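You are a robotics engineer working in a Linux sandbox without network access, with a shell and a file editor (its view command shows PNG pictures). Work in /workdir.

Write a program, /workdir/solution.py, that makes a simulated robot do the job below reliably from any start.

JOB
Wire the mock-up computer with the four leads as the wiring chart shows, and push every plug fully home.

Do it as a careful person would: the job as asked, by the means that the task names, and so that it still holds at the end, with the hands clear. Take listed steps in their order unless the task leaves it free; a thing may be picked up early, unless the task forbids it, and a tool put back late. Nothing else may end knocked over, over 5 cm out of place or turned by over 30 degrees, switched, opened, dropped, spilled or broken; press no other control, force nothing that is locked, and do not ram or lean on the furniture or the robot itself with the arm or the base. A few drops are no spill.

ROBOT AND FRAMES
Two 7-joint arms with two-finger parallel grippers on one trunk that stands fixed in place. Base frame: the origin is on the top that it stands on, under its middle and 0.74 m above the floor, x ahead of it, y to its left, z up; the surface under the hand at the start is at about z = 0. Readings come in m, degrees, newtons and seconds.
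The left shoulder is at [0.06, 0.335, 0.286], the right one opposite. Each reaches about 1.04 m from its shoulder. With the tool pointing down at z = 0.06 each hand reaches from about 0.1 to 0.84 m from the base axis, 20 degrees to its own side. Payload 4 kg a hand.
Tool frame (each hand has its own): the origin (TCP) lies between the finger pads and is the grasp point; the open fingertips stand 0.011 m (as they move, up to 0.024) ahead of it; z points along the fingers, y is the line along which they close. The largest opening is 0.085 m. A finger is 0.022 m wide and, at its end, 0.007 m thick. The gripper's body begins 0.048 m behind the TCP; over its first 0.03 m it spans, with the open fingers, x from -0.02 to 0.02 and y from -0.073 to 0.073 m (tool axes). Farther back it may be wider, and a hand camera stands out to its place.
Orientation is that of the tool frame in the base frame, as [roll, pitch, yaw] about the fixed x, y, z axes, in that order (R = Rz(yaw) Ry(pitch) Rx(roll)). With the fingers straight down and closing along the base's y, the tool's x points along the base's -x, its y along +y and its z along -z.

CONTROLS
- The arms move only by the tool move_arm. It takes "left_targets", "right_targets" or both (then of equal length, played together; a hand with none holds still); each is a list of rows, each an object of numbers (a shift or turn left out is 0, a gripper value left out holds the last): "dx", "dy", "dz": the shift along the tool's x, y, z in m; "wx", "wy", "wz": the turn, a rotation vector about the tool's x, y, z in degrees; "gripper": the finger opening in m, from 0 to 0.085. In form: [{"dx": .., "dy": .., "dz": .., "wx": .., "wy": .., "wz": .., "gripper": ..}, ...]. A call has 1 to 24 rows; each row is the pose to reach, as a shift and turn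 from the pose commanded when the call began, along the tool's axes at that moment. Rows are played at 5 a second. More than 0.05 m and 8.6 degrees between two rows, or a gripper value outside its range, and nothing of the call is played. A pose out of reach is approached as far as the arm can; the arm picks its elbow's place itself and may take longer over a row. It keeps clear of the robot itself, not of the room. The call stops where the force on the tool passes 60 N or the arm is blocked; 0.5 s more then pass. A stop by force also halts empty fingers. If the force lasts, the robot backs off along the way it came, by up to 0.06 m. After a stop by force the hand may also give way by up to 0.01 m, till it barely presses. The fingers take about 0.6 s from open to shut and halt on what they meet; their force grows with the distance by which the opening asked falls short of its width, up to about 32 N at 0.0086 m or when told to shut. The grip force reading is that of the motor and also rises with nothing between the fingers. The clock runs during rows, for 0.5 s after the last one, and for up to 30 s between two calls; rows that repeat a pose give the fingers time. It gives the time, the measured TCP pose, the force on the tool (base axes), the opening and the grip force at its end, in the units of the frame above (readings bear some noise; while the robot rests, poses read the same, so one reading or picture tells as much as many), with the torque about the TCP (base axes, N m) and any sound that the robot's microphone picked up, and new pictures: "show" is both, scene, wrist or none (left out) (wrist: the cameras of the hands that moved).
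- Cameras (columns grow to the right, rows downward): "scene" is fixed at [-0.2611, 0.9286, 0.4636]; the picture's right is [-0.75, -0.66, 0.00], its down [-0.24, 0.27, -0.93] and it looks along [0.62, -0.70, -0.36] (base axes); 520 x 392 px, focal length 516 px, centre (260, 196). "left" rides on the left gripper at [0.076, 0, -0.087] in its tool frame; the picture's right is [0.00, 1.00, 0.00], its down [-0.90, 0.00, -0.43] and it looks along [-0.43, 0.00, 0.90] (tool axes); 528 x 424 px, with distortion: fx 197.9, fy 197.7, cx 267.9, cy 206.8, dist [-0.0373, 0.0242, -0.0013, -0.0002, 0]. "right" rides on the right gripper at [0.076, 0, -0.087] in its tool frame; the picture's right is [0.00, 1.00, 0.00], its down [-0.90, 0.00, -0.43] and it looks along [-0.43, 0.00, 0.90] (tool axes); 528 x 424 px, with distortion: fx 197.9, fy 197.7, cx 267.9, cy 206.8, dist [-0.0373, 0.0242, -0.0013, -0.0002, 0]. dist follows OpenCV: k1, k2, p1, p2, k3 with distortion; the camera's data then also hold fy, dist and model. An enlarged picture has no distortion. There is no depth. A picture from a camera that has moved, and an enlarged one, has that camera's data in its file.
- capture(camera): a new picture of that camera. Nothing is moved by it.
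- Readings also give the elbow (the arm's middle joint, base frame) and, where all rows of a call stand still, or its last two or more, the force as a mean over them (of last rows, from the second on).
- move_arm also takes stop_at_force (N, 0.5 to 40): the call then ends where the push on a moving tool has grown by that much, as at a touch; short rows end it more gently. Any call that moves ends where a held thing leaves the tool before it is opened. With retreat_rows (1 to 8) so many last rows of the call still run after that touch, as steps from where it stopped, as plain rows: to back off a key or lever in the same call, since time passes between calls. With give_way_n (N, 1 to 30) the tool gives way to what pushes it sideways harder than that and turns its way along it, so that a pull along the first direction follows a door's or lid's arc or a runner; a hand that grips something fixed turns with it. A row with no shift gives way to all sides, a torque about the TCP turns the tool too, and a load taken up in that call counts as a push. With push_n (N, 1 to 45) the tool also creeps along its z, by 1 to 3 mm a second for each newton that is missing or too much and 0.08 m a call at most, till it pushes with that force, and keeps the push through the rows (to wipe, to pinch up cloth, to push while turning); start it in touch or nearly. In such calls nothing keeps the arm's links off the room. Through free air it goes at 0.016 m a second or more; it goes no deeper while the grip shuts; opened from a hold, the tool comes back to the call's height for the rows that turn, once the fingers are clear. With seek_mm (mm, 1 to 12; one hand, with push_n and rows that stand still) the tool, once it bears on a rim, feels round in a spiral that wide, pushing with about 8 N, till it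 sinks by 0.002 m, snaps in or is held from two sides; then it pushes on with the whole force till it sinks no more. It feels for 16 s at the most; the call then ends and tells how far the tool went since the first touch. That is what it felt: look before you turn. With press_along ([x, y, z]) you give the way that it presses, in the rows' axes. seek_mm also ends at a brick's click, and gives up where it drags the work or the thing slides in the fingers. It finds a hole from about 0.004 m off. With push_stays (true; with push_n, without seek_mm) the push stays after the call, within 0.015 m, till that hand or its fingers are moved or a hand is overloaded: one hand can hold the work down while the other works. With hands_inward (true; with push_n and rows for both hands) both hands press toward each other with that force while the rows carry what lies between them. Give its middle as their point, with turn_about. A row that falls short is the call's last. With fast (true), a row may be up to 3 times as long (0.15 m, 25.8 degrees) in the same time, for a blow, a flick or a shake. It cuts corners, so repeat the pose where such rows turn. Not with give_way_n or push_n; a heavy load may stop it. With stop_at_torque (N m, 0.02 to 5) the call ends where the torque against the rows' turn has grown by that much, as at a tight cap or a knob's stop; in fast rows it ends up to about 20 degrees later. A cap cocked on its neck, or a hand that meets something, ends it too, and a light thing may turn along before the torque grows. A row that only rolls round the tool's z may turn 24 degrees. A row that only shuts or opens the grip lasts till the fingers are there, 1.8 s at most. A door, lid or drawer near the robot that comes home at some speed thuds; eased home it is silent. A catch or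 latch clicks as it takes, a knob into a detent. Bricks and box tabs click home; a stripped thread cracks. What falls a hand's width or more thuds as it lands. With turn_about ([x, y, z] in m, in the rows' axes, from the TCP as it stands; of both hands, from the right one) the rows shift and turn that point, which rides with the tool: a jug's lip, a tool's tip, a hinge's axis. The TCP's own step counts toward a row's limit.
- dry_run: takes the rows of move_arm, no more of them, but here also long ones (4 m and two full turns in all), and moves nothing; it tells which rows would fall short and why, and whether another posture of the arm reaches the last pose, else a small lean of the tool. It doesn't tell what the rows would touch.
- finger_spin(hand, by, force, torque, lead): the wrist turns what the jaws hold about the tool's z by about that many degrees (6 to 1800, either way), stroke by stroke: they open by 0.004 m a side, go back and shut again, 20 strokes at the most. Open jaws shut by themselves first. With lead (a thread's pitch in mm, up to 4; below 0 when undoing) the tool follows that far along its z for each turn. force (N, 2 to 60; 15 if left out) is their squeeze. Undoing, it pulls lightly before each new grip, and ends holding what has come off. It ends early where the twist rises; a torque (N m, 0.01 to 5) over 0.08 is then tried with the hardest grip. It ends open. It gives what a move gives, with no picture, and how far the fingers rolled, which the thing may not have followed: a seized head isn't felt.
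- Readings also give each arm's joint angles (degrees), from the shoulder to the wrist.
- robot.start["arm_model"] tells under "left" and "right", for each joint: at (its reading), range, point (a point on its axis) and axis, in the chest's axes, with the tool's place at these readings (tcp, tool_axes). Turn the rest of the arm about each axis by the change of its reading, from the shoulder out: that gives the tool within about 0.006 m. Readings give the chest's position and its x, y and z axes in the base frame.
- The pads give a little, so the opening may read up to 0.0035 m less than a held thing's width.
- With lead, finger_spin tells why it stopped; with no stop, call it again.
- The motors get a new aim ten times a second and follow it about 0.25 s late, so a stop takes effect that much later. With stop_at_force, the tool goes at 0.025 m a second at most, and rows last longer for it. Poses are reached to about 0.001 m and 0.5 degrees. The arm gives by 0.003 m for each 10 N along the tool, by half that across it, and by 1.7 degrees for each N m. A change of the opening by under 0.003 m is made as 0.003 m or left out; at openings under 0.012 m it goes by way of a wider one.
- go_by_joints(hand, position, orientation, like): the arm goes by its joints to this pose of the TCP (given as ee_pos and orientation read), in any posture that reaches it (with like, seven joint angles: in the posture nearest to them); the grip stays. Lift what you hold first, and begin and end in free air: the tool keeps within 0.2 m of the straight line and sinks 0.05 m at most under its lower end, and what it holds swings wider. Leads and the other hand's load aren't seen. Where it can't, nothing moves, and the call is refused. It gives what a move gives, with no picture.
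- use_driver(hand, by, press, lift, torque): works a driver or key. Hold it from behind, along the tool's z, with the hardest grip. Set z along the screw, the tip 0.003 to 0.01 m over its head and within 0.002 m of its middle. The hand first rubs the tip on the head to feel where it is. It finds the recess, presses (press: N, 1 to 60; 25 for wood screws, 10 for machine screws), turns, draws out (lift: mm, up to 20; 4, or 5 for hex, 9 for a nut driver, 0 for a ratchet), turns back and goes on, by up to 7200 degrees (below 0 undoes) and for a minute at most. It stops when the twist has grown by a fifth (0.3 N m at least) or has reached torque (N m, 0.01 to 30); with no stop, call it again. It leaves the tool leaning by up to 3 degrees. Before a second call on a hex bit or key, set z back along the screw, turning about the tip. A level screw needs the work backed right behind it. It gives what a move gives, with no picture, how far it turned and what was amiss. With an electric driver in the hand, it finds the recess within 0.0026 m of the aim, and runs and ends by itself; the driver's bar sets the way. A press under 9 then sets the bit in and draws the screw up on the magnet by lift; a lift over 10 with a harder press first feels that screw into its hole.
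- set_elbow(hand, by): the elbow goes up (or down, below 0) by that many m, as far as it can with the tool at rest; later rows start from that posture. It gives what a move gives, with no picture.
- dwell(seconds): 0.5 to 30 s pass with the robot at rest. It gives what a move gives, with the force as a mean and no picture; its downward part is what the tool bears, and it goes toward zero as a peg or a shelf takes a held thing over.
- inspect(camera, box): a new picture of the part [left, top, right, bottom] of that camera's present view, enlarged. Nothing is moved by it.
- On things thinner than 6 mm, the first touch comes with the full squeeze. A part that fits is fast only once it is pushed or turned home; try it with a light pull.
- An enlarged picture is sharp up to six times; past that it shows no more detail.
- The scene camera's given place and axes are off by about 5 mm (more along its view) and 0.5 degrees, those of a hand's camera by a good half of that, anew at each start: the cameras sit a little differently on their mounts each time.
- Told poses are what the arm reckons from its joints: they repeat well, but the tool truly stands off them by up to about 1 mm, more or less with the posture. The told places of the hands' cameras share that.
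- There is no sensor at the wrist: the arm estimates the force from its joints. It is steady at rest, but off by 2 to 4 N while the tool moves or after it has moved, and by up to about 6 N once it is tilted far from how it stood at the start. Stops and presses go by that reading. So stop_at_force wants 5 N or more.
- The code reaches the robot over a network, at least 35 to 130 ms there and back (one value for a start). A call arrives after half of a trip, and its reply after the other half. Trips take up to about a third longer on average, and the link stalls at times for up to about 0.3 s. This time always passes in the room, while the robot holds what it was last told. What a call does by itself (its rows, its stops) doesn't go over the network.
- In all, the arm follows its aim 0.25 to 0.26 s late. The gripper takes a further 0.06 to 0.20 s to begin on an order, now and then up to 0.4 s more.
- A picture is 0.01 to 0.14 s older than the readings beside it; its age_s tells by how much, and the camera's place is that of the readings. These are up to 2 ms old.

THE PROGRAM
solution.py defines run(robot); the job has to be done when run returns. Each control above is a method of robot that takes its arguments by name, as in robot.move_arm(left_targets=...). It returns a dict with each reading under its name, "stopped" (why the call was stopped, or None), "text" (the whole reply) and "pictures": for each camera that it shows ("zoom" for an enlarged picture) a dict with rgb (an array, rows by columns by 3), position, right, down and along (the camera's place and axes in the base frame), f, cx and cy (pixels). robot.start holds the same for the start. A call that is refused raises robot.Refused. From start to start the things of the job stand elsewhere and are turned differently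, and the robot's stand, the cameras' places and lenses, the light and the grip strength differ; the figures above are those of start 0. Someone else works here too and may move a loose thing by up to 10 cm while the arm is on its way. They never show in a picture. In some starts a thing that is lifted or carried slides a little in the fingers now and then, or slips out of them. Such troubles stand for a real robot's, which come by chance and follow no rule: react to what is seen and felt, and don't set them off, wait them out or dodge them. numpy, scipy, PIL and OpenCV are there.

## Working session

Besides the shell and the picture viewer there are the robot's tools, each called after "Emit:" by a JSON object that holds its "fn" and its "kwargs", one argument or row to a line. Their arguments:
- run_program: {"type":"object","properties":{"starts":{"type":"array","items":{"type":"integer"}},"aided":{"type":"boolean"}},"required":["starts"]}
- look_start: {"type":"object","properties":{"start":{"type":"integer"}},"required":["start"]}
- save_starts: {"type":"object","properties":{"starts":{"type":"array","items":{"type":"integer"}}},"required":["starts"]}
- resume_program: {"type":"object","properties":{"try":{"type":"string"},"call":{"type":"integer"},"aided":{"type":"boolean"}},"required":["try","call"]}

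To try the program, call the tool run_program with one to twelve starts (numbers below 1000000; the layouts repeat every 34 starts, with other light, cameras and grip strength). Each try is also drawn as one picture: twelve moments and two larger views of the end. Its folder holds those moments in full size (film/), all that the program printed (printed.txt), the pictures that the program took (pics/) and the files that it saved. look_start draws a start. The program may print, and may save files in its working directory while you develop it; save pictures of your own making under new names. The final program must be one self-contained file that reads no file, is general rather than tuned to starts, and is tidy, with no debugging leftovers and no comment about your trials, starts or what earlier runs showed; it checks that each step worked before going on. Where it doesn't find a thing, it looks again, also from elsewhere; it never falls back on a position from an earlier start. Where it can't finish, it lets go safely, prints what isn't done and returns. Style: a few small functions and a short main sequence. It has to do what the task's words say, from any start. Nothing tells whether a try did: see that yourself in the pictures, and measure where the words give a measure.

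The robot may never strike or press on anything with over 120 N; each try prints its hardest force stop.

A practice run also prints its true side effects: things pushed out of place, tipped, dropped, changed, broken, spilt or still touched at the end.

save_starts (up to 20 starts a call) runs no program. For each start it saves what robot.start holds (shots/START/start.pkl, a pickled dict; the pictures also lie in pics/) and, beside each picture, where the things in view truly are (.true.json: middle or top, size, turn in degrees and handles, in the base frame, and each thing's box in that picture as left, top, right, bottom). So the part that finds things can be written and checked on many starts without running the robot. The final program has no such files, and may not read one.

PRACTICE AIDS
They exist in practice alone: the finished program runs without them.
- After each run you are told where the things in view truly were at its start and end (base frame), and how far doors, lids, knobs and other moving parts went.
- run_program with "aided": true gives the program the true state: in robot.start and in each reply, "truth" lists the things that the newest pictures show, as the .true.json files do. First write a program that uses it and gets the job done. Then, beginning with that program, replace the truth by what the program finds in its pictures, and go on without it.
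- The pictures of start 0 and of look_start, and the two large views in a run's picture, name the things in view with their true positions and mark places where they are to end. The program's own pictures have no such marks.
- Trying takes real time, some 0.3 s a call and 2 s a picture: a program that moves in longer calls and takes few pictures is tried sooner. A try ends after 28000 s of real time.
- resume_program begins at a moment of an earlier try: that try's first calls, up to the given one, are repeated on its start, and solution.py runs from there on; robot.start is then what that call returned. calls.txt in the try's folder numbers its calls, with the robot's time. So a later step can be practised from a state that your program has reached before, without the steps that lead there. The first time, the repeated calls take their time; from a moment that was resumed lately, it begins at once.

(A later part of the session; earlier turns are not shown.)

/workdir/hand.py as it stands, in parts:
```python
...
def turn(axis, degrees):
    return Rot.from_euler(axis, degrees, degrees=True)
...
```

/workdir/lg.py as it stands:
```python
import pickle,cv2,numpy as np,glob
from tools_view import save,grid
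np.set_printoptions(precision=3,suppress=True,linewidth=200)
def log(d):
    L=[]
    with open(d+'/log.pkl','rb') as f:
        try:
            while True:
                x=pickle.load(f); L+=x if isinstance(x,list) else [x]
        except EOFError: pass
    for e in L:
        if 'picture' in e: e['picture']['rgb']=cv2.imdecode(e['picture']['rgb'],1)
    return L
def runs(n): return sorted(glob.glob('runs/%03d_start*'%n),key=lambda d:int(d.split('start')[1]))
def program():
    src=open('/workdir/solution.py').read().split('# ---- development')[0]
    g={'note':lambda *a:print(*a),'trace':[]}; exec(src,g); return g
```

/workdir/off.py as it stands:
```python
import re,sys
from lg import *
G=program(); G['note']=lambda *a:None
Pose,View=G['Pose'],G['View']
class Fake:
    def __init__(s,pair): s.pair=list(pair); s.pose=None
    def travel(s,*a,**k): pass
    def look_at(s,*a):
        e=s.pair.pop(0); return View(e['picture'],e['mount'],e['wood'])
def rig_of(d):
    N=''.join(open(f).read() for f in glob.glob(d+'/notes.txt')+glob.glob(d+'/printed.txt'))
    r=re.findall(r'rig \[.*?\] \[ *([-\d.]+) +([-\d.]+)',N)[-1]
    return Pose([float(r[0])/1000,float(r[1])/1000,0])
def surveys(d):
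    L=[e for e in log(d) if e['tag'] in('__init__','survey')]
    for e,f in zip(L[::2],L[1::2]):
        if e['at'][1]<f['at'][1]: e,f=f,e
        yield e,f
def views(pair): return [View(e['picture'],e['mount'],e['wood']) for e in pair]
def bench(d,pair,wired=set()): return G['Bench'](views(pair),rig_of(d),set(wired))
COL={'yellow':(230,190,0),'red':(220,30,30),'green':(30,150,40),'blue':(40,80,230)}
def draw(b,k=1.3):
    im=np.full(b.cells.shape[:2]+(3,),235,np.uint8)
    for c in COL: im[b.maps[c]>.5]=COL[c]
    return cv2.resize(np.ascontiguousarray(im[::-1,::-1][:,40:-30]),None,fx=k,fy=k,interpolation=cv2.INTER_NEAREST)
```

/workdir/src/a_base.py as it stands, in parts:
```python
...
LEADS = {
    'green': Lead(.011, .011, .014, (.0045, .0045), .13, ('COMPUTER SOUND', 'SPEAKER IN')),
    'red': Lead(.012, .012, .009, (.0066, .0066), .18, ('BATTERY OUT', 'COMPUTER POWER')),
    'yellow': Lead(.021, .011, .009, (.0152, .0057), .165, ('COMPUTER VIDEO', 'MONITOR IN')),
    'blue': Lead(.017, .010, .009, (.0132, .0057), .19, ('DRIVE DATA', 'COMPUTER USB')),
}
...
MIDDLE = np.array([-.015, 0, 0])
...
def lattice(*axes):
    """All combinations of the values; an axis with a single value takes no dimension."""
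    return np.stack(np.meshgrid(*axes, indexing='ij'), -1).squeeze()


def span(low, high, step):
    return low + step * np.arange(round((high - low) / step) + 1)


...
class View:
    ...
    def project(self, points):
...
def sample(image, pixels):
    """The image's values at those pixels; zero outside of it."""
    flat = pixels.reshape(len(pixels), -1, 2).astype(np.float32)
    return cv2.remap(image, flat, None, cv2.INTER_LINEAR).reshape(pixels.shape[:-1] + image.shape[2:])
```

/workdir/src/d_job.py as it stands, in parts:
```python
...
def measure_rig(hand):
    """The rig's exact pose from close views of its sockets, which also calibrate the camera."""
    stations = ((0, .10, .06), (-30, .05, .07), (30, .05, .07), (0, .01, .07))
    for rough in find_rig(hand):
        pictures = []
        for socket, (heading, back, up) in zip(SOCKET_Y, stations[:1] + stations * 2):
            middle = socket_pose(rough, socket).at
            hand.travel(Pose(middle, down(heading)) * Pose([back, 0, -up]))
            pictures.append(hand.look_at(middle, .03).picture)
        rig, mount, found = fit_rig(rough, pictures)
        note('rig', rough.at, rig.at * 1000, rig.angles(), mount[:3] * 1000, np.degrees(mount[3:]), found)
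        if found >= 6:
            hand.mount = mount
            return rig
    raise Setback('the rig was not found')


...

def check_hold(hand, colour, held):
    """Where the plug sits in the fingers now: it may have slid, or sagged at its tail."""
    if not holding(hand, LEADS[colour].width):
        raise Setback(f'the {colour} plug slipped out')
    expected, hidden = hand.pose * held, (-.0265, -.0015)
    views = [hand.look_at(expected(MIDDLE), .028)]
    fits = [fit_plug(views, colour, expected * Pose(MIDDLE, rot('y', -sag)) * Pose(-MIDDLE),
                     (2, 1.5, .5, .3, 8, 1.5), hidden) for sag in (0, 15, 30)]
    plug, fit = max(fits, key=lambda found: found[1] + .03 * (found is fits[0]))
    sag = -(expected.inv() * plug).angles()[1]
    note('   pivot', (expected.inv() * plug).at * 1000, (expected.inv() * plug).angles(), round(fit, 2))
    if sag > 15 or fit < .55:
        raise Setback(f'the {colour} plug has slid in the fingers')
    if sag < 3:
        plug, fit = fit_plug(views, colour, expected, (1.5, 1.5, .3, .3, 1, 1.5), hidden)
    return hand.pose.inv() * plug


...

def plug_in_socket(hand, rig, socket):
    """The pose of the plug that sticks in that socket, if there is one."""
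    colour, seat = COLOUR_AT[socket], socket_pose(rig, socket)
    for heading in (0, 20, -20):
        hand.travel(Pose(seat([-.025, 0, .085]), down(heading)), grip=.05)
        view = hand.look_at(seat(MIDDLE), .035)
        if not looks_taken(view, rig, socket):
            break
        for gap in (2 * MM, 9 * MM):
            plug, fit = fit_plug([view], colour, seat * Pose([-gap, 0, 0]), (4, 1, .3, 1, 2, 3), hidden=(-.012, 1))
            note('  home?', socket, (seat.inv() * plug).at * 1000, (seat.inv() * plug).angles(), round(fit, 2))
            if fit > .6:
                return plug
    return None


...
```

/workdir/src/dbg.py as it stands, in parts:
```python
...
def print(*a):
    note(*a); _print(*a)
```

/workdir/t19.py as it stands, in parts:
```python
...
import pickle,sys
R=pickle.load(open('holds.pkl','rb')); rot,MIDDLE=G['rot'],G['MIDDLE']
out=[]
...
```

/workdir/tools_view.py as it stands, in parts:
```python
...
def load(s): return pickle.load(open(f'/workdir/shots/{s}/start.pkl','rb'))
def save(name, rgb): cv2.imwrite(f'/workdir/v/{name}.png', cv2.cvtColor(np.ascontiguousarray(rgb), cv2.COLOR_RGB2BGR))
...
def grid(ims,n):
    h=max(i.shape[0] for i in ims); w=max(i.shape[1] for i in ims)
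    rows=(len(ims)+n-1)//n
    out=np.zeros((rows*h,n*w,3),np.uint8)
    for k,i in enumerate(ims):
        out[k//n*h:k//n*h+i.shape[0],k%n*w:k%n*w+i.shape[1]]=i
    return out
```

View /workdir/v/s.png

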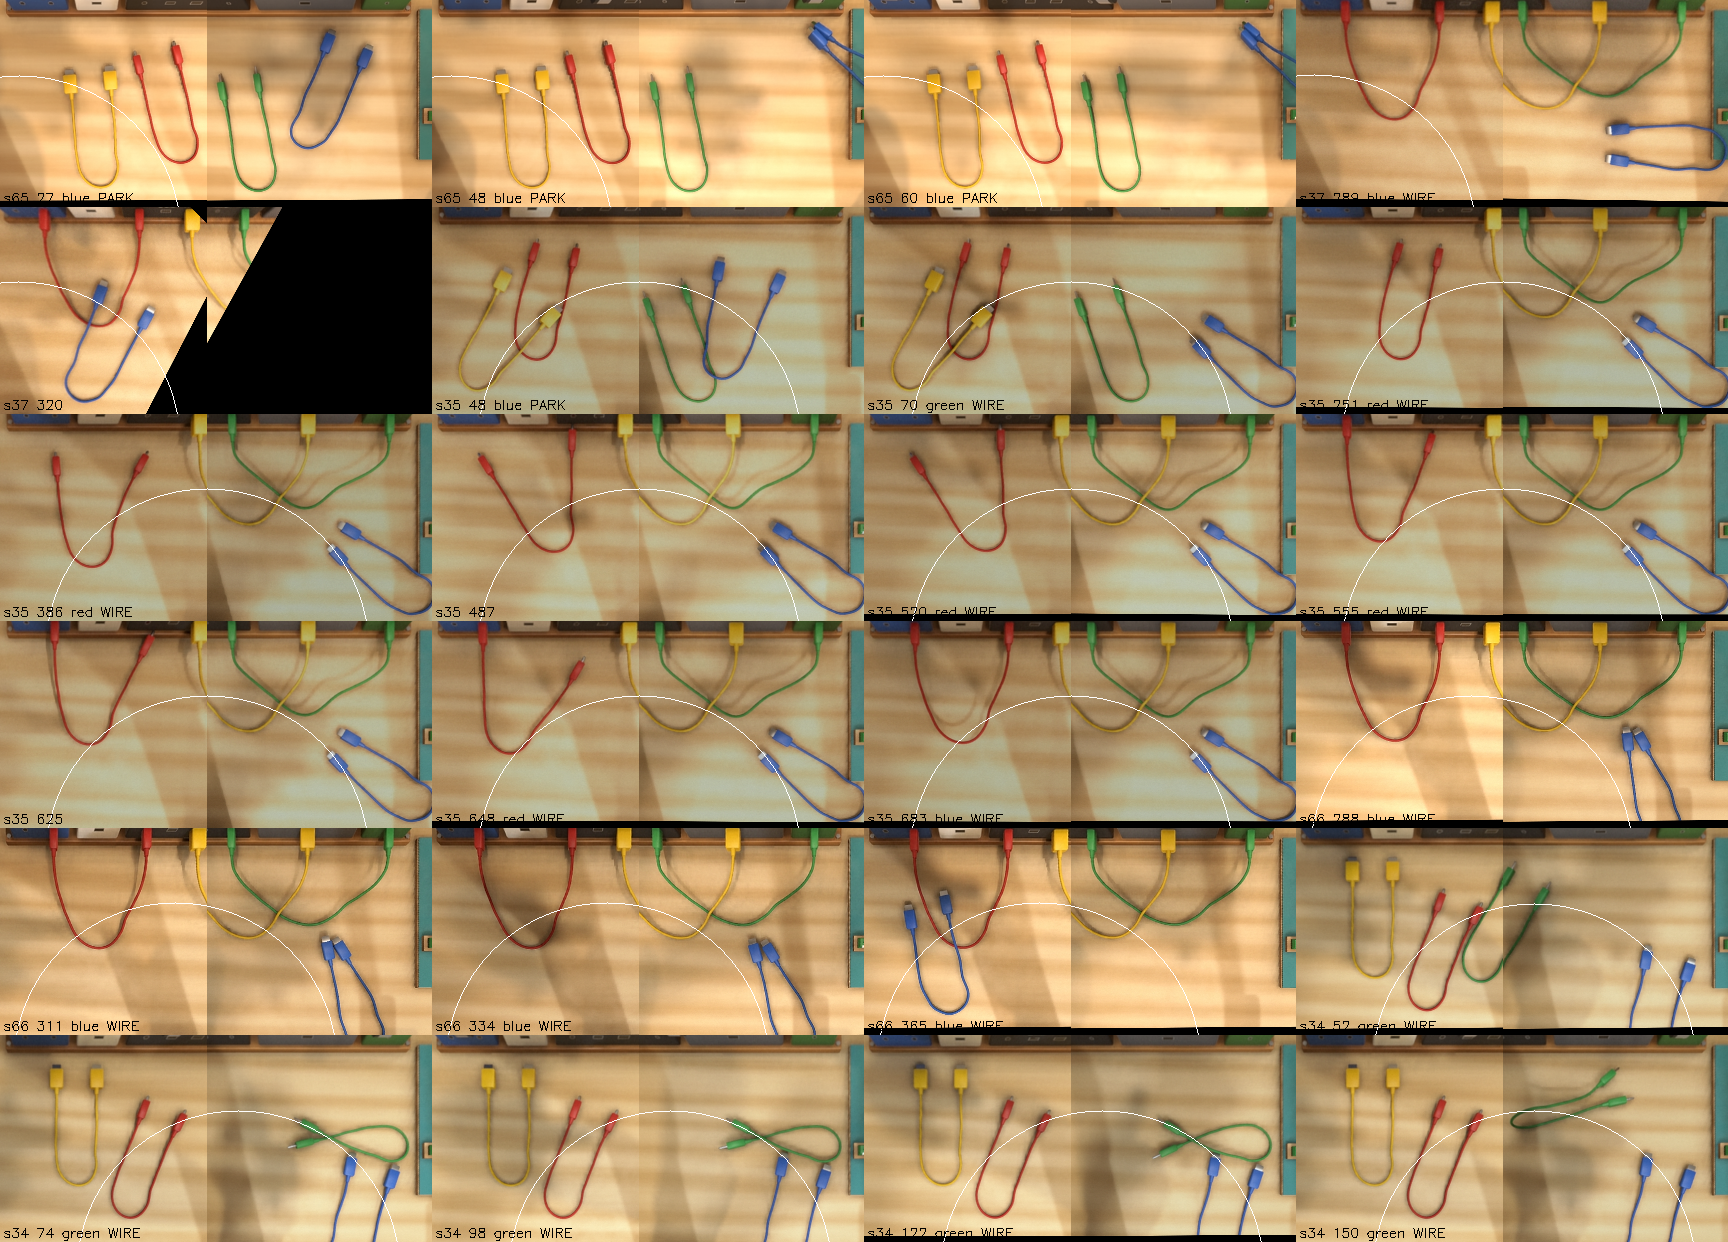

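```bash
cd /workdir && head -1 runs/024_start35/notes.txt; awk '/== red WIRE call 251/,/== blue WIRE call 683/' runs/024_start35/notes.txt | grep -v "^seen" | cut -c1-230 | head -120
```

```text
rig [0.419 0.336 0. ] [418.6 336.9 0. ] [ 0. 0. -0.025] [ 1.1 -0.5 -0. ] [-0.061 0.103 -0.267] 8
== red WIRE call 251 t 422.8 {'red': [], 'blue': ['red']}
ends [(0.04, -1, False), (0.0, 1, False)]
close red [379.8 502.3 6.7] [ 1.6 0.8 -16.8] 0.92
grasp 0.0 12.0 True (0, 0, 0, 0, 0)
-> connect BATTERY OUT 1
took 11.9 [ 0.289 -0.014 0.219]
pivot [ 0.6 1.4 -1.2] [-0. -2.5 -0. ] 0.88
aim (0, 0) [-0. -0.2 0.3] 0.58
push False -0.2/2(0,0) -0.2/5(-1,1) -0.2/10(-2,1) -0.1/15(-1,3) -0.1/18(0,1) 0.2/21(-1,2)
pivot [ 0.733 -0.202 -0.939] [-0. -3.5 0.1] 0.91
aim (0, 0) [-0. -0.2 0.4] 0.62
push False 0.4/1(0,0) 0.5/5(-1,3) 0.6/8(0,2) 0.5/14(-2,3) 0.6/18(0,2) 1.2/22(0,1)
pivot [ 0.221 0.062 -0.295] [ 0. -3. -0.1] 0.9
aim (0, 1.8) [-0. -0.2 0.4] 0.85
push False 1.0/0(0,0) 1.1/5(0,0) 1.2/8(1,2) 1.4/12(0,3) 1.4/17(-2,2) 1.6/20(-2,3)
pivot [ 0.625 0.301 -0.321] [-0. -2.2 -0. ] 0.91
aim (0, -1.8) [-0. -0.1 0.7] 0.95
push False 0.7/-1(0,0) 1.1/4(0,0) 1.5/9(0,2) 1.5/13(-1,3) 1.3/17(-1,3) 1.5/20(-1,4)
pivot [ 0.37 -0.616 -0.11 ] [-0. -2.8 0.1] 0.91
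aim (1.5, 0) [-0. -0.3 0.1] 0.9
push False 1.0/-1(0,0) 1.2/2(0,0) 1.2/7(-2,3) 1.2/12(-2,2) 1.3/15(-2,4) 1.2/19(0,2) 1.3/22(1,1)
pivot [0.237 0.274 0.297] [-0. -3.8 0. ] 0.91
aim (-1.5, 0) [-0. -0.3 0.4] 0.95
push False 1.2/0(0,0) 1.3/3(0,0) 1.5/10(0,4) 1.4/13(0,3) 1.4/16(0,2) 1.5/22(-1,3)
pivot [ 0.1 -0.2 1.5] [-0. -8.1 -0. ] 0.93
aim (0, 3.6) [-0. -0.1 0.8] 0.94
push False 0.9/1(0,0) 1.3/6(-2,2) 1.3/10(-2,1) 1.2/13(-2,1) 1.1/17(-1,3) 1.2/20(-1,2)
pivot [-0.124 0.155 0.474] [-0. -2.7 -0. ] 0.93
aim (0, -3.6) [-0. -0.3 1.2] 0.93
push False 0.8/-3(0,0) 2.3/3(0,0) 3.2/4(0,0) 4.0/10(-2,3) 4.4/12(-2,2) 5.0/15(-2,3) 5.2/19(-2,2) 5.6/23(-1,3) 6.1/26(-2,2) 6.1/30(-1,2) 6.1/33(-1,2) 6.1/34(-3,-1)
[call 380 stopped: stopped in row 4 (left hand): the force on the tool changed by as much as was asked; the c]
Trying again: the red plug does not go into BATTERY OUT.
== red WIRE call 386 t 563.1 {'red': [], 'blue': ['red']}
ends [(0.0, -1, False), (0.0, 1, False)]
close red [371.6 437.3 5.9] [ 2.1 1.1 -28.1] 0.93
grasp 0.0 12.0 True (0, 0, 0, 0, 0)
-> connect COMPUTER POWER -1
took 11.9 [ 0.154 -0.46 -0.456]
pivot [ 0.2 1.3 -3.1] [-0. 3. -0.1] 0.82
aim (0, 0) [0. 0. 0.] 0.45
push False -1.0/4(0,0) -1.0/9(-1,3) -1.1/13(-1,2) -1.1/17(-2,2) -0.9/19(-2,2) -0.6/21(-1,2)
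pivot [ 1.4 -0.1 -1.7] [-0. -2.5 0.2] 0.88
aim (0, 0) [-0. -0.1 -0.2] 0.28
push False -0.1/3(0,0) 0.1/8(-1,3) 0.2/11(-1,2) 0.2/14(-1,3) 0.2/18(-1,2) 0.4/21(-1,2)
pivot [ 1.6 0.1 -1.1] [-0. -4.2 -0. ] 0.88
aim (0, 1.8) [0. 0. 0.4] 0.28
push False 1.1/1(0,0) 1.2/6(-1,2) 1.3/9(0,1) 1.3/12(0,3) 1.4/16(1,2) 1.8/20(0,4)
pivot [ 0.536 -0.112 -0.526] [-0. -3.4 -0. ] 0.91
aim (0, -1.8) [0. 0.1 0.2] 0.45
push False 1.3/1(0,0) 1.4/3(0,0) 1.5/8(0,4) 1.5/11(0,3) 1.4/17(-1,2) 1.5/20(0,4) 1.7/22(0,2)
pivot [ 0.427 -0.123 -0.412] [-0.1 -2.2 0.1] 0.91
aim (1.5, 0) [ 0. 0.2 -0.3] 0.45
push True 1.3/-1(0,0) 1.6/3(0,0) 1.9/6(-1,2) 1.9/9(1,1) 2.0/14(0,3) 2.1/16(0,3) 2.3/20(-1,2) 2.9/22(-2,0) 3.4/24(0,-2) 6.4/24(-1,-4) 8.4/25(0,-4) 11.1/26(0,-3) 13.0/26(1,-3) 13.1/30(-1,1)
home? COMPUTER POWER [-4.8 1. -0. ] [-2.8 -0.6 -1.1] 0.46
home? COMPUTER POWER [-11. 0.3 0.6] [ 0.9 -4.3 -2.3] 0.49
home? COMPUTER POWER [-7. -0.2 -0.1] [ 2.7 -0.1 6.6] 0.34
home? COMPUTER POWER [-12.2 -2.2 -0.1] [ 2.6 -1. 0.1] 0.51
home? COMPUTER POWER [4.4 7. 0.1] [ 0.2 -0.4 8.1] 0.27
home? COMPUTER POWER [-5.5 7.5 0.8] [-2.1 -3.7 8.3] 0.35
Trying again: the red plug did not stay in COMPUTER POWER.
doubt MONITOR IN True
home? MONITOR IN [-0.731 0.393 0.546] [-0.438 -0.946 -0.12 ] 0.95
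doubt COMPUTER POWER False
home? COMPUTER POWER [-4.6 0.6 -0. ] [-2.6 -0.6 -1.4] 0.46
home? COMPUTER POWER [-11.1 0. 0.6] [ 0.7 -4.3 -2.4] 0.48
home? COMPUTER POWER [-6.9 -0.2 0.1] [ 3.1 -0.8 6.5] 0.34
home? COMPUTER POWER [-12.1 -2.3 -0.1] [ 2.9 -1.3 0. ] 0.51
home? COMPUTER POWER [ 4.9 6.1 -0.5] [-0.4 1.7 7. ] 0.3
home? COMPUTER POWER [-5.8 6.6 -0.2] [-2.8 0.4 6.9] 0.33
== red WIRE call 495 t 684.5 {'red': [], 'blue': ['red']}
ends [(0.0, 1, False), (0.0, -1, False)]
close red [408.8 444.8 13.9] [ 2.1 -13.6 -1.2] 0.9
grasp 6.0 4.0 False (0, 0, 0, 0, 0)
close red [369.1 589.5 6.3] [-3.4 1.9 31.9] 0.87
grasp 6.0 4.0 False (0, 0, 0, 0, 0)
-> park COMPUTER POWER -1
took 5.6 [-0.674 0.034 -0.761]
parking cost 0.0
park red [-0.12 0.11 0.006] [-0.15 0.19 0.006] 0.0 -1
[call 514 stopped: stopped in row 1 (left hand): the held thing left the tool; the commanded pose is now the ]
Trying again: the lead did not come free.
== red WIRE call 520 t 729.7 {'red': [], 'blue': ['red']}
ends [(0.0, -1, False), (0.0, 1, False)]
close red [369.1 589.6 6.1] [-3.2 1.6 32.4] 0.92
grasp 0.0 12.0 True (0, 0, 0, 0, 0)
-> connect BATTERY OUT 1
took 11.9 [-0.581 0.023 0.632]
pivot [-0.9 1.3 0.6] [-0. -2.5 0.1] 0.94
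aim (0, 0) [-0. -0.4 0.2] 0.94
push True -0.0/2(0,0) 1.2/5(0,0) 1.8/8(0,2) 3.3/10(0,2) 3.9/13(-1,3) 4.6/16(0,1) 8.3/14(-1,0)
home? BATTERY OUT [-0.772 -0.599 0.771] [-0.4 -1.7 -0.6] 0.95
== red WIRE call 555 t 777.3 {'blue': []}
ends [(0.0, 1, False)]
close red [404.7 451.4 6.9] [ 1.3 -1.1 -17.5] 0.93
grasp 0.16 12.0 True (0, -8, 0, 0, 0)
-> connect COMPUTER POWER 1
took 11.9 [-0.02 0.557 0.073]
pivot [ 0.6 1.1 -0.9] [ 0. -1.1 -0.9] 0.79
aim (0, 0) [0. 0. 0.3] 0.94
push False -0.3/2(0,0) -0.1/5(0,3) -0.0/8(0,1) -0.0/13(-1,3) -0.0/16(-1,2) -0.0/20(-1,2) 1.0/23(-1,0)
pivot [ 0.7 0.2 -1.3] [-0.067 -0.875 0.576] 0.85
aim (0, 0) [0. 0.2 0.2] 0.95
push False 1.2/0(0,0) 1.2/5(0,0) 1.4/8(0,2) 1.4/12(0,3) 1.4/16(0,2) 1.4/20(0,2)
pivot [ 0.412 -0.304 -0.769] [-0.1 -2.6 0.1] 0.87
aim (0, 1.8) [0. 0.1 0.2] 0.76
push True 0.4/-1(0,0) 1.7/2(0,0) 1.8/7(1,2) 1.9/10(1,1) 1.9/15(0,3) 2.3/18(1,1) 2.6/20(1,-1) 4.0/22(0,-3) 5.7/23(-1,-5) 7.3/24(-2,-4) 9.0/25(-1,-3) 10.5/28(0,-1) 13.1/28(0,0)
Trying again: the red plug did not stay in COMPUTER POWER.
doubt COMPUTER POWER False
== red WIRE call 627 t 860.3 {'blue': []}
ends [(0.0, 1, False)]
close red [408.8 431.2 13.7] [ 0.8 -14.7 -25.4] 0.88
grasp 3.1 12.0 False (0, 20, -4, 1, 0)
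-> set_aside COMPUTER POWER 1
took 11.9 [-0.131 -0.514 -0.254]
aside red [-0.06 0.1 0.006] -25.41 0.06 0
== red WIRE call 648 t 893.0 {'blue': []}
ends [(0.0, 1, False)]
close red [370. 431. 13.8] [ -1.9 -14.8 -29.8] 0.82
grasp 0.0 12.0 True (0, 0, 0, 0, 0)
-> connect COMPUTER POWER 1
```

```bash
cd /workdir && cat > t20.py <<'EOF'
from off import *
d='runs/024_start35'
L=[e for e in log(d) if e['tag'] in('check_hold','plug_in_socket') and 250<e['call']<690]
ims=[]
for e in L:
    T=[t for t in e['truth'] if t['name'].startswith('red') and 'plug' in t['name']]
    T.sort(key=lambda t:np.linalg.norm(np.array(t['centre'])-e['at']))
    t=T[0]
    print(e['call'],e['tag'],(e['at']*1000).round(1),{k:v for k,v in t.items() if k in('centre','turn','tilt','yaw')},round(e['opening']*1000,1))
    im=np.ascontiguousarray(e['picture']['rgb']); im=cv2.resize(im,None,fx=.55,fy=.55); cv2.putText(im,str(e['call']),(3,15),0,.5,(255,255,255),1); ims.append(im)
save('s',grid(ims[:24],6))
EOF
python t20.py
```

```text
266 check_hold [359.8 580.6  55.4] {'centre': [0.363, 0.581, 0.029], 'yaw': -90.0, 'tilt': 113} 11.9
279 check_hold [360.  579.8  56.3] {'centre': [0.363, 0.58, 0.03], 'yaw': -90.0, 'tilt': 115} 11.9
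292 check_hold [361.4 579.6  58.3] {'centre': [0.362, 0.58, 0.032], 'yaw': -90.0, 'tilt': 113} 11.9
305 check_hold [361.6 579.2  59.3] {'centre': [0.363, 0.58, 0.032], 'yaw': -90.0, 'tilt': 113} 11.9
318 check_hold [360.6 579.   59.5] {'centre': [0.361, 0.579, 0.033], 'yaw': -90.0, 'tilt': 113} 11.9
332 check_hold [361.2 579.8  59.6] {'centre': [0.361, 0.58, 0.033], 'yaw': -90.0, 'tilt': 112} 11.9
345 check_hold [362.3 579.9  59.9] {'centre': [0.361, 0.58, 0.033], 'yaw': -90.0, 'tilt': 108} 11.9
358 check_hold [365.9 580.3  60.8] {'centre': [0.361, 0.581, 0.035], 'yaw': -90.0, 'tilt': 100} 11.9
401 check_hold [360.  443.4  55. ] {'centre': [0.364, 0.444, 0.027], 'yaw': -90.0, 'tilt': 116} 11.9
414 check_hold [359.5 443.1  57.2] {'centre': [0.365, 0.443, 0.029], 'yaw': -90.0, 'tilt': 122} 11.9
427 check_hold [358.1 442.4  57.5] {'centre': [0.364, 0.443, 0.029], 'yaw': -90.0, 'tilt': 123} 11.9
440 check_hold [358.9 442.5  59.5] {'centre': [0.362, 0.442, 0.031], 'yaw': -90.0, 'tilt': 120} 11.9
454 check_hold [360.2 442.9  61.2] {'centre': [0.362, 0.443, 0.032], 'yaw': -90.0, 'tilt': 118} 11.9
477 plug_in_socket [393.  444.6 118.4] {'centre': [0.396, 0.444, 0.01], 'yaw': -91.0, 'tilt': 104} 49.7
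479 plug_in_socket [394.  443.6 118.9] {'centre': [0.396, 0.444, 0.01], 'yaw': -91.0, 'tilt': 104} 49.7
481 plug_in_socket [393.9 443.7 119.5] {'centre': [0.396, 0.444, 0.01], 'yaw': -91.0, 'tilt': 104} 49.7
489 plug_in_socket [392.8 180.4 118.5] {'centre': [0.396, 0.444, 0.01], 'yaw': -91.0, 'tilt': 104} 50.4
491 plug_in_socket [393.8 444.1 119. ] {'centre': [0.396, 0.444, 0.01], 'yaw': -91.0, 'tilt': 104} 50.4
493 plug_in_socket [393.2 443.5 119. ] {'centre': [0.396, 0.444, 0.01], 'yaw': -91.0, 'tilt': 104} 50.4
495 plug_in_socket [393.9 443.9 119.4] {'centre': [0.396, 0.444, 0.01], 'yaw': -91.0, 'tilt': 104} 50.4
535 check_hold [358.7 580.7  55.9] {'centre': [0.361, 0.581, 0.033], 'yaw': -90.0, 'tilt': 95} 11.9
551 plug_in_socket [393.4 580.6 118.3] {'centre': [0.405, 0.58, 0.033], 'yaw': -91.0, 'tilt': 93} 49.7
570 check_hold [358.6 443.5  56.2] {'centre': [0.362, 0.444, 0.03], 'yaw': -90.0, 'tilt': 108} 11.9
584 check_hold [359.  442.8  57.4] {'centre': [0.362, 0.443, 0.031], 'yaw': -89.0, 'tilt': 112} 11.9
597 check_hold [357.3 442.3  59.2] {'centre': [0.361, 0.442, 0.032], 'yaw': -90.0, 'tilt': 115} 11.9
619 plug_in_socket [393.9 444.2 119.2] {'centre': [0.398, 0.437, 0.009], 'yaw': -116.0, 'tilt': 105} 49.7
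627 plug_in_socket [393.  443.9 118.1] {'centre': [0.398, 0.437, 0.009], 'yaw': -116.0, 'tilt': 105} 50.4
663 check_hold [359.6 442.8  55. ] {'centre': [0.361, 0.443, 0.033], 'yaw': -90.0, 'tilt': 91} 11.9
679 plug_in_socket [393.4 443.2 119.1] {'centre': [0.405, 0.443, 0.033], 'yaw': -90.0, 'tilt': 92} 49.7
```

View /workdir/v/s.png

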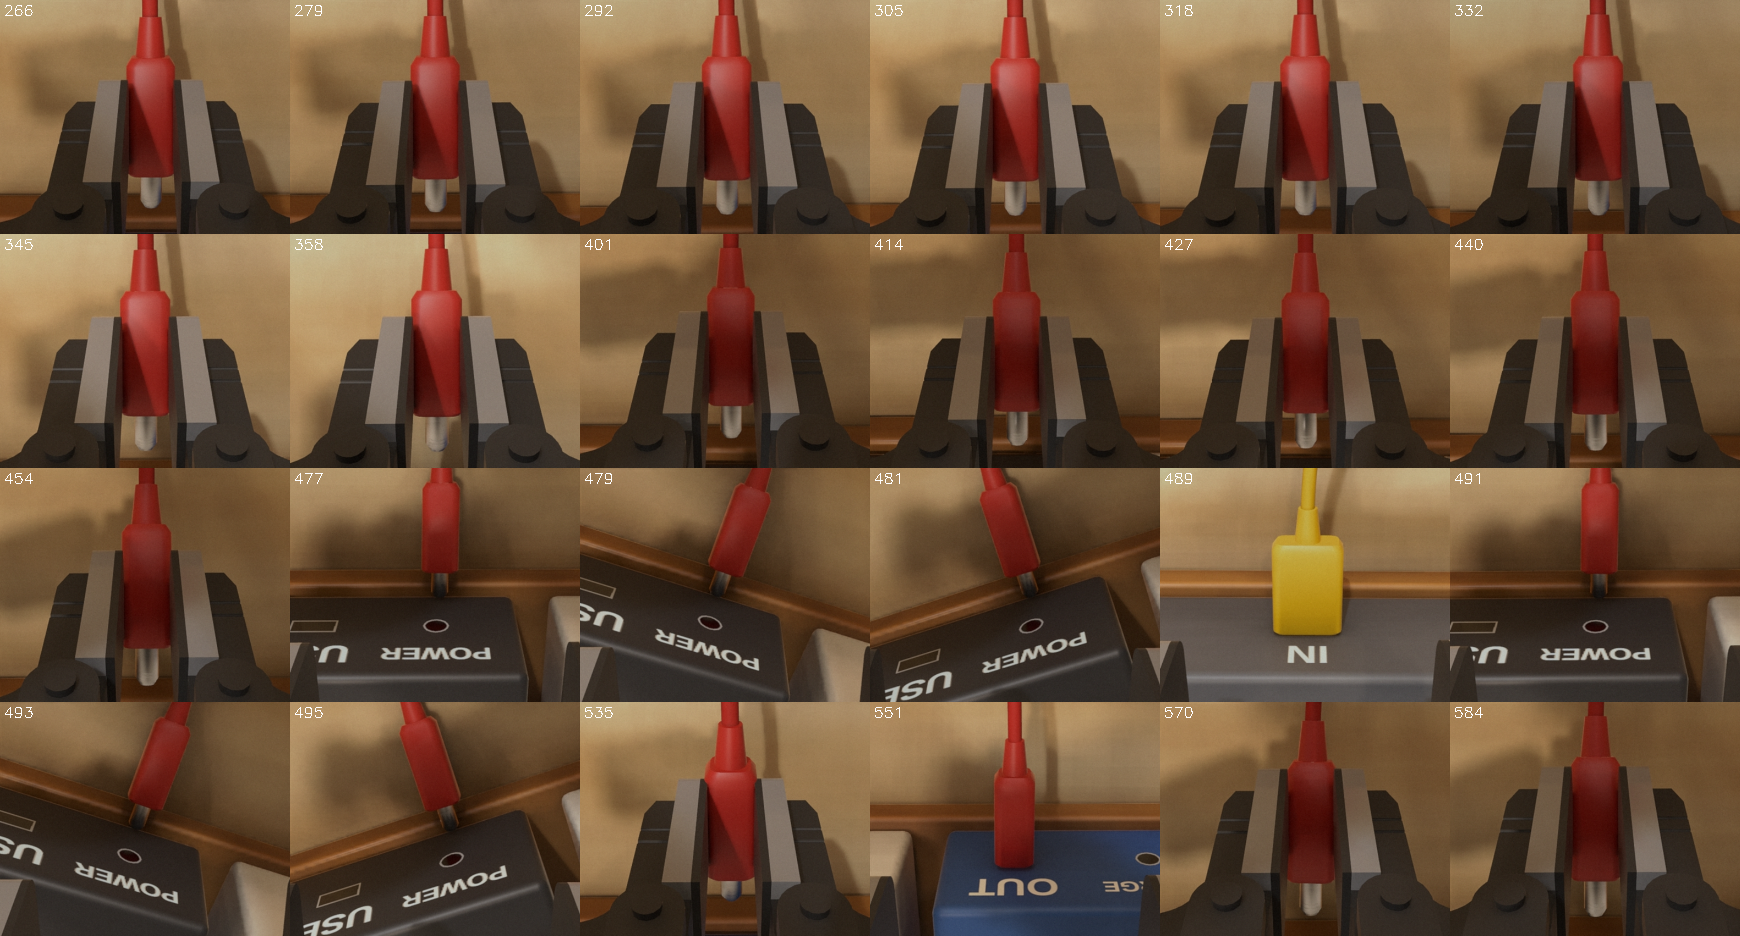

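```bash
cd /workdir && cat > hold3.py <<'EOF'
from off import *
import pickle
R=[]
for d in runs(17)+runs(19)+runs(21)+runs(22)+runs(23)+runs(24):
    try: rig=rig_of(d)
    except: continue
    for e in log(d):
        if e['tag']!='check_hold': continue
        T=[t for t in e['truth'] if 'plug' in t['name'] and np.linalg.norm(np.array(t['centre'])-e['at']+[0,0,.021])<.018]
        if not T: continue
        t=T[0]; c=t['name'].split()[0]
        sock=min(G['LEADS'][c].sockets,key=lambda k:abs(rig.at[1]+G['SOCKET_Y'][k]-e['at'][1]))
        e['picture']['rgb']=np.uint8(e['picture']['rgb']); e.pop('truth')
        R.append(dict(d=d,c=c,t=t,e=e,sock=sock,rig=rig.at))
pickle.dump(R,open('holds.pkl','wb')); print(len(R))
import collections
print(sorted(collections.Counter(r['t'].get('tilt',90) for r in R).items()))
ims=[]
for c in ('red','green','yellow','blue'):
    S=sorted([r for r in R if r['c']==c],key=lambda r:r['t'].get('tilt',90))
    pick=[S[len(S)//3],S[len(S)//2]]+[min(S,key=lambda r:abs(r['t'].get('tilt',90)-x)) for x in (95,99,104,110,120)]
    for r in pick:
        im=np.ascontiguousarray(r['e']['picture']['rgb'][:,150:380]); cv2.putText(im,'%s %d'%(r['t'].get('tilt',90),round((r['t']['centre'][2]-.034)*1000)),(3,15),0,.5,(255,255,255),1); ims.append(cv2.resize(im,(207,382)))
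save('s',grid(ims,7))
EOF
python hold3.py; nproc
```

```text
417
[(87, 1), (89, 13), (90, 89), (91, 177), (92, 72), (93, 10), (94, 16), (95, 7), (96, 2), (97, 1), (98, 1), (99, 2), (100, 1), (102, 1), (103, 2), (105, 2), (108, 3), (109, 1), (112, 2), (113, 4), (115, 2), (116, 1), (118, 1), (120, 3), (122, 1), (123, 1), (125, 1)]
2
```

View /workdir/v/s.png

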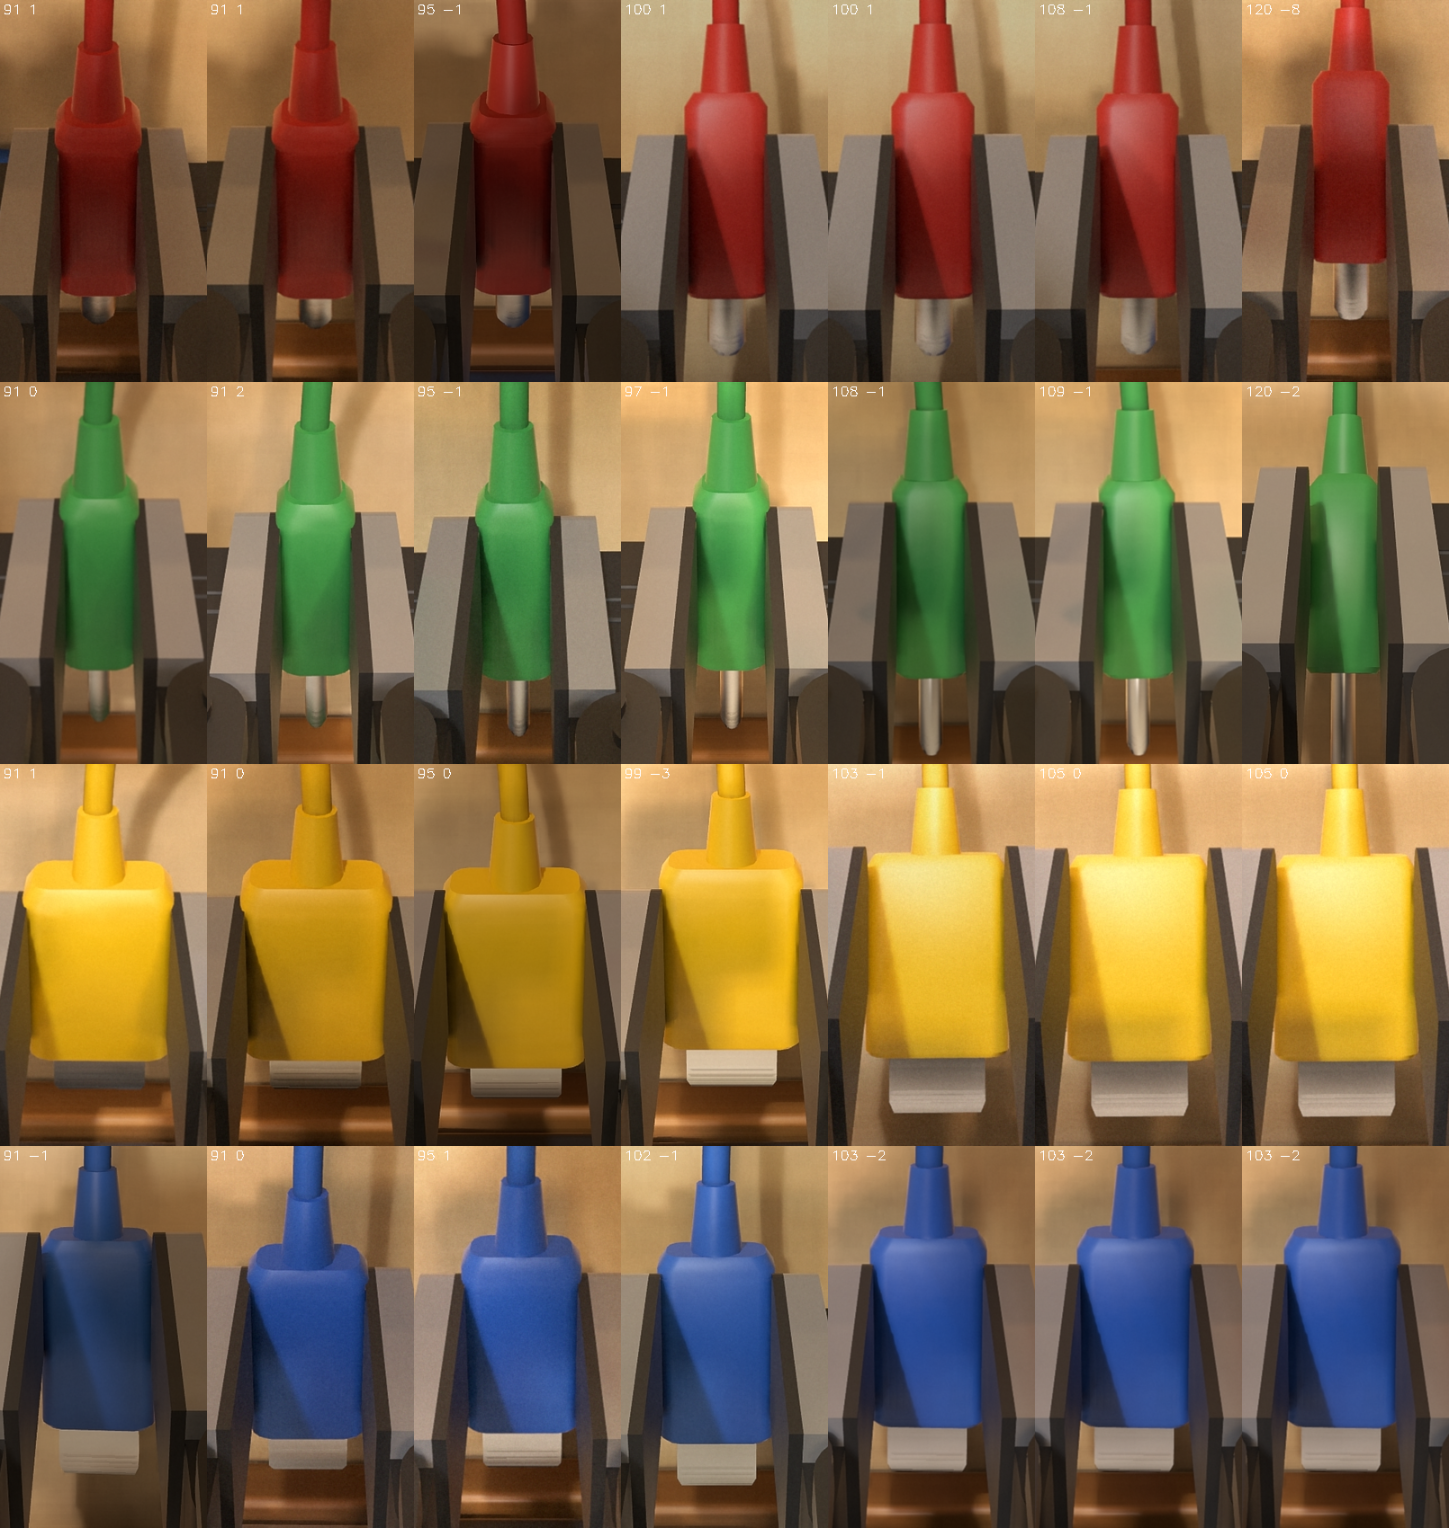

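```bash
cd /workdir && cat > t21.py <<'EOF'
from off import *
import pickle
R=pickle.load(open('holds.pkl','rb')); rot,MIDDLE,sample,lattice,span,LEADS=[G[k] for k in 'rot MIDDLE sample lattice span LEADS'.split()]
MM=.001
out=[]
for r in R:
    e=r['e']; c=r['c']; rig=Pose(r['rig']); v=View(e['picture'],e['mount'],e['wood'])
    ex=G['socket_pose'](rig,r['sock'])*Pose([-.035-LEADS[c].tip,0,0])
    plug,fit=G['fit_plug']([v],c,ex,(4,1.5,.3,.3,1,1.5),hidden=(-.0265,-.0015))
    xs=span(0,.028,.1*MM); pts=plug(lattice(xs,span(-.0008,.0008,.0004),0))
    rgb=sample(v.rgb,v.project(pts)).mean(1)
    out.append(dict(plug=(plug.at,plug.turn.as_quat()),fit=fit,rgb=rgb))
pickle.dump(out,open('t21.pkl','wb'))
EOF
time python t21.py
cat > t21b.py <<'EOF'
from off import *
import pickle
R=pickle.load(open('holds.pkl','rb')); O=pickle.load(open('t21.pkl','rb'))
cols=[]
for c in ('red','green','yellow','blue'):
    I=sorted([i for i,r in enumerate(R) if r['c']==c],key=lambda i:R[i]['t'].get('tilt',90))
    a=np.array([O[i]['rgb'] for i in I]); w=np.array([R[i]['e']['wood'] for i in I])[:,None]
    l=np.log((a+4)/w); m=l[...,2]-l[...,0]
    im=np.concatenate([a,np.repeat(np.clip(100+200*m,0,255)[...,None],3,2)],1).astype(np.uint8)
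    cols.append(cv2.resize(im,(800,400),interpolation=cv2.INTER_NEAREST))
save('s',grid(cols,2))
EOF
python t21b.py
```

```text
real	0m54.885s
user	0m51.569s
sys	0m3.423s
```

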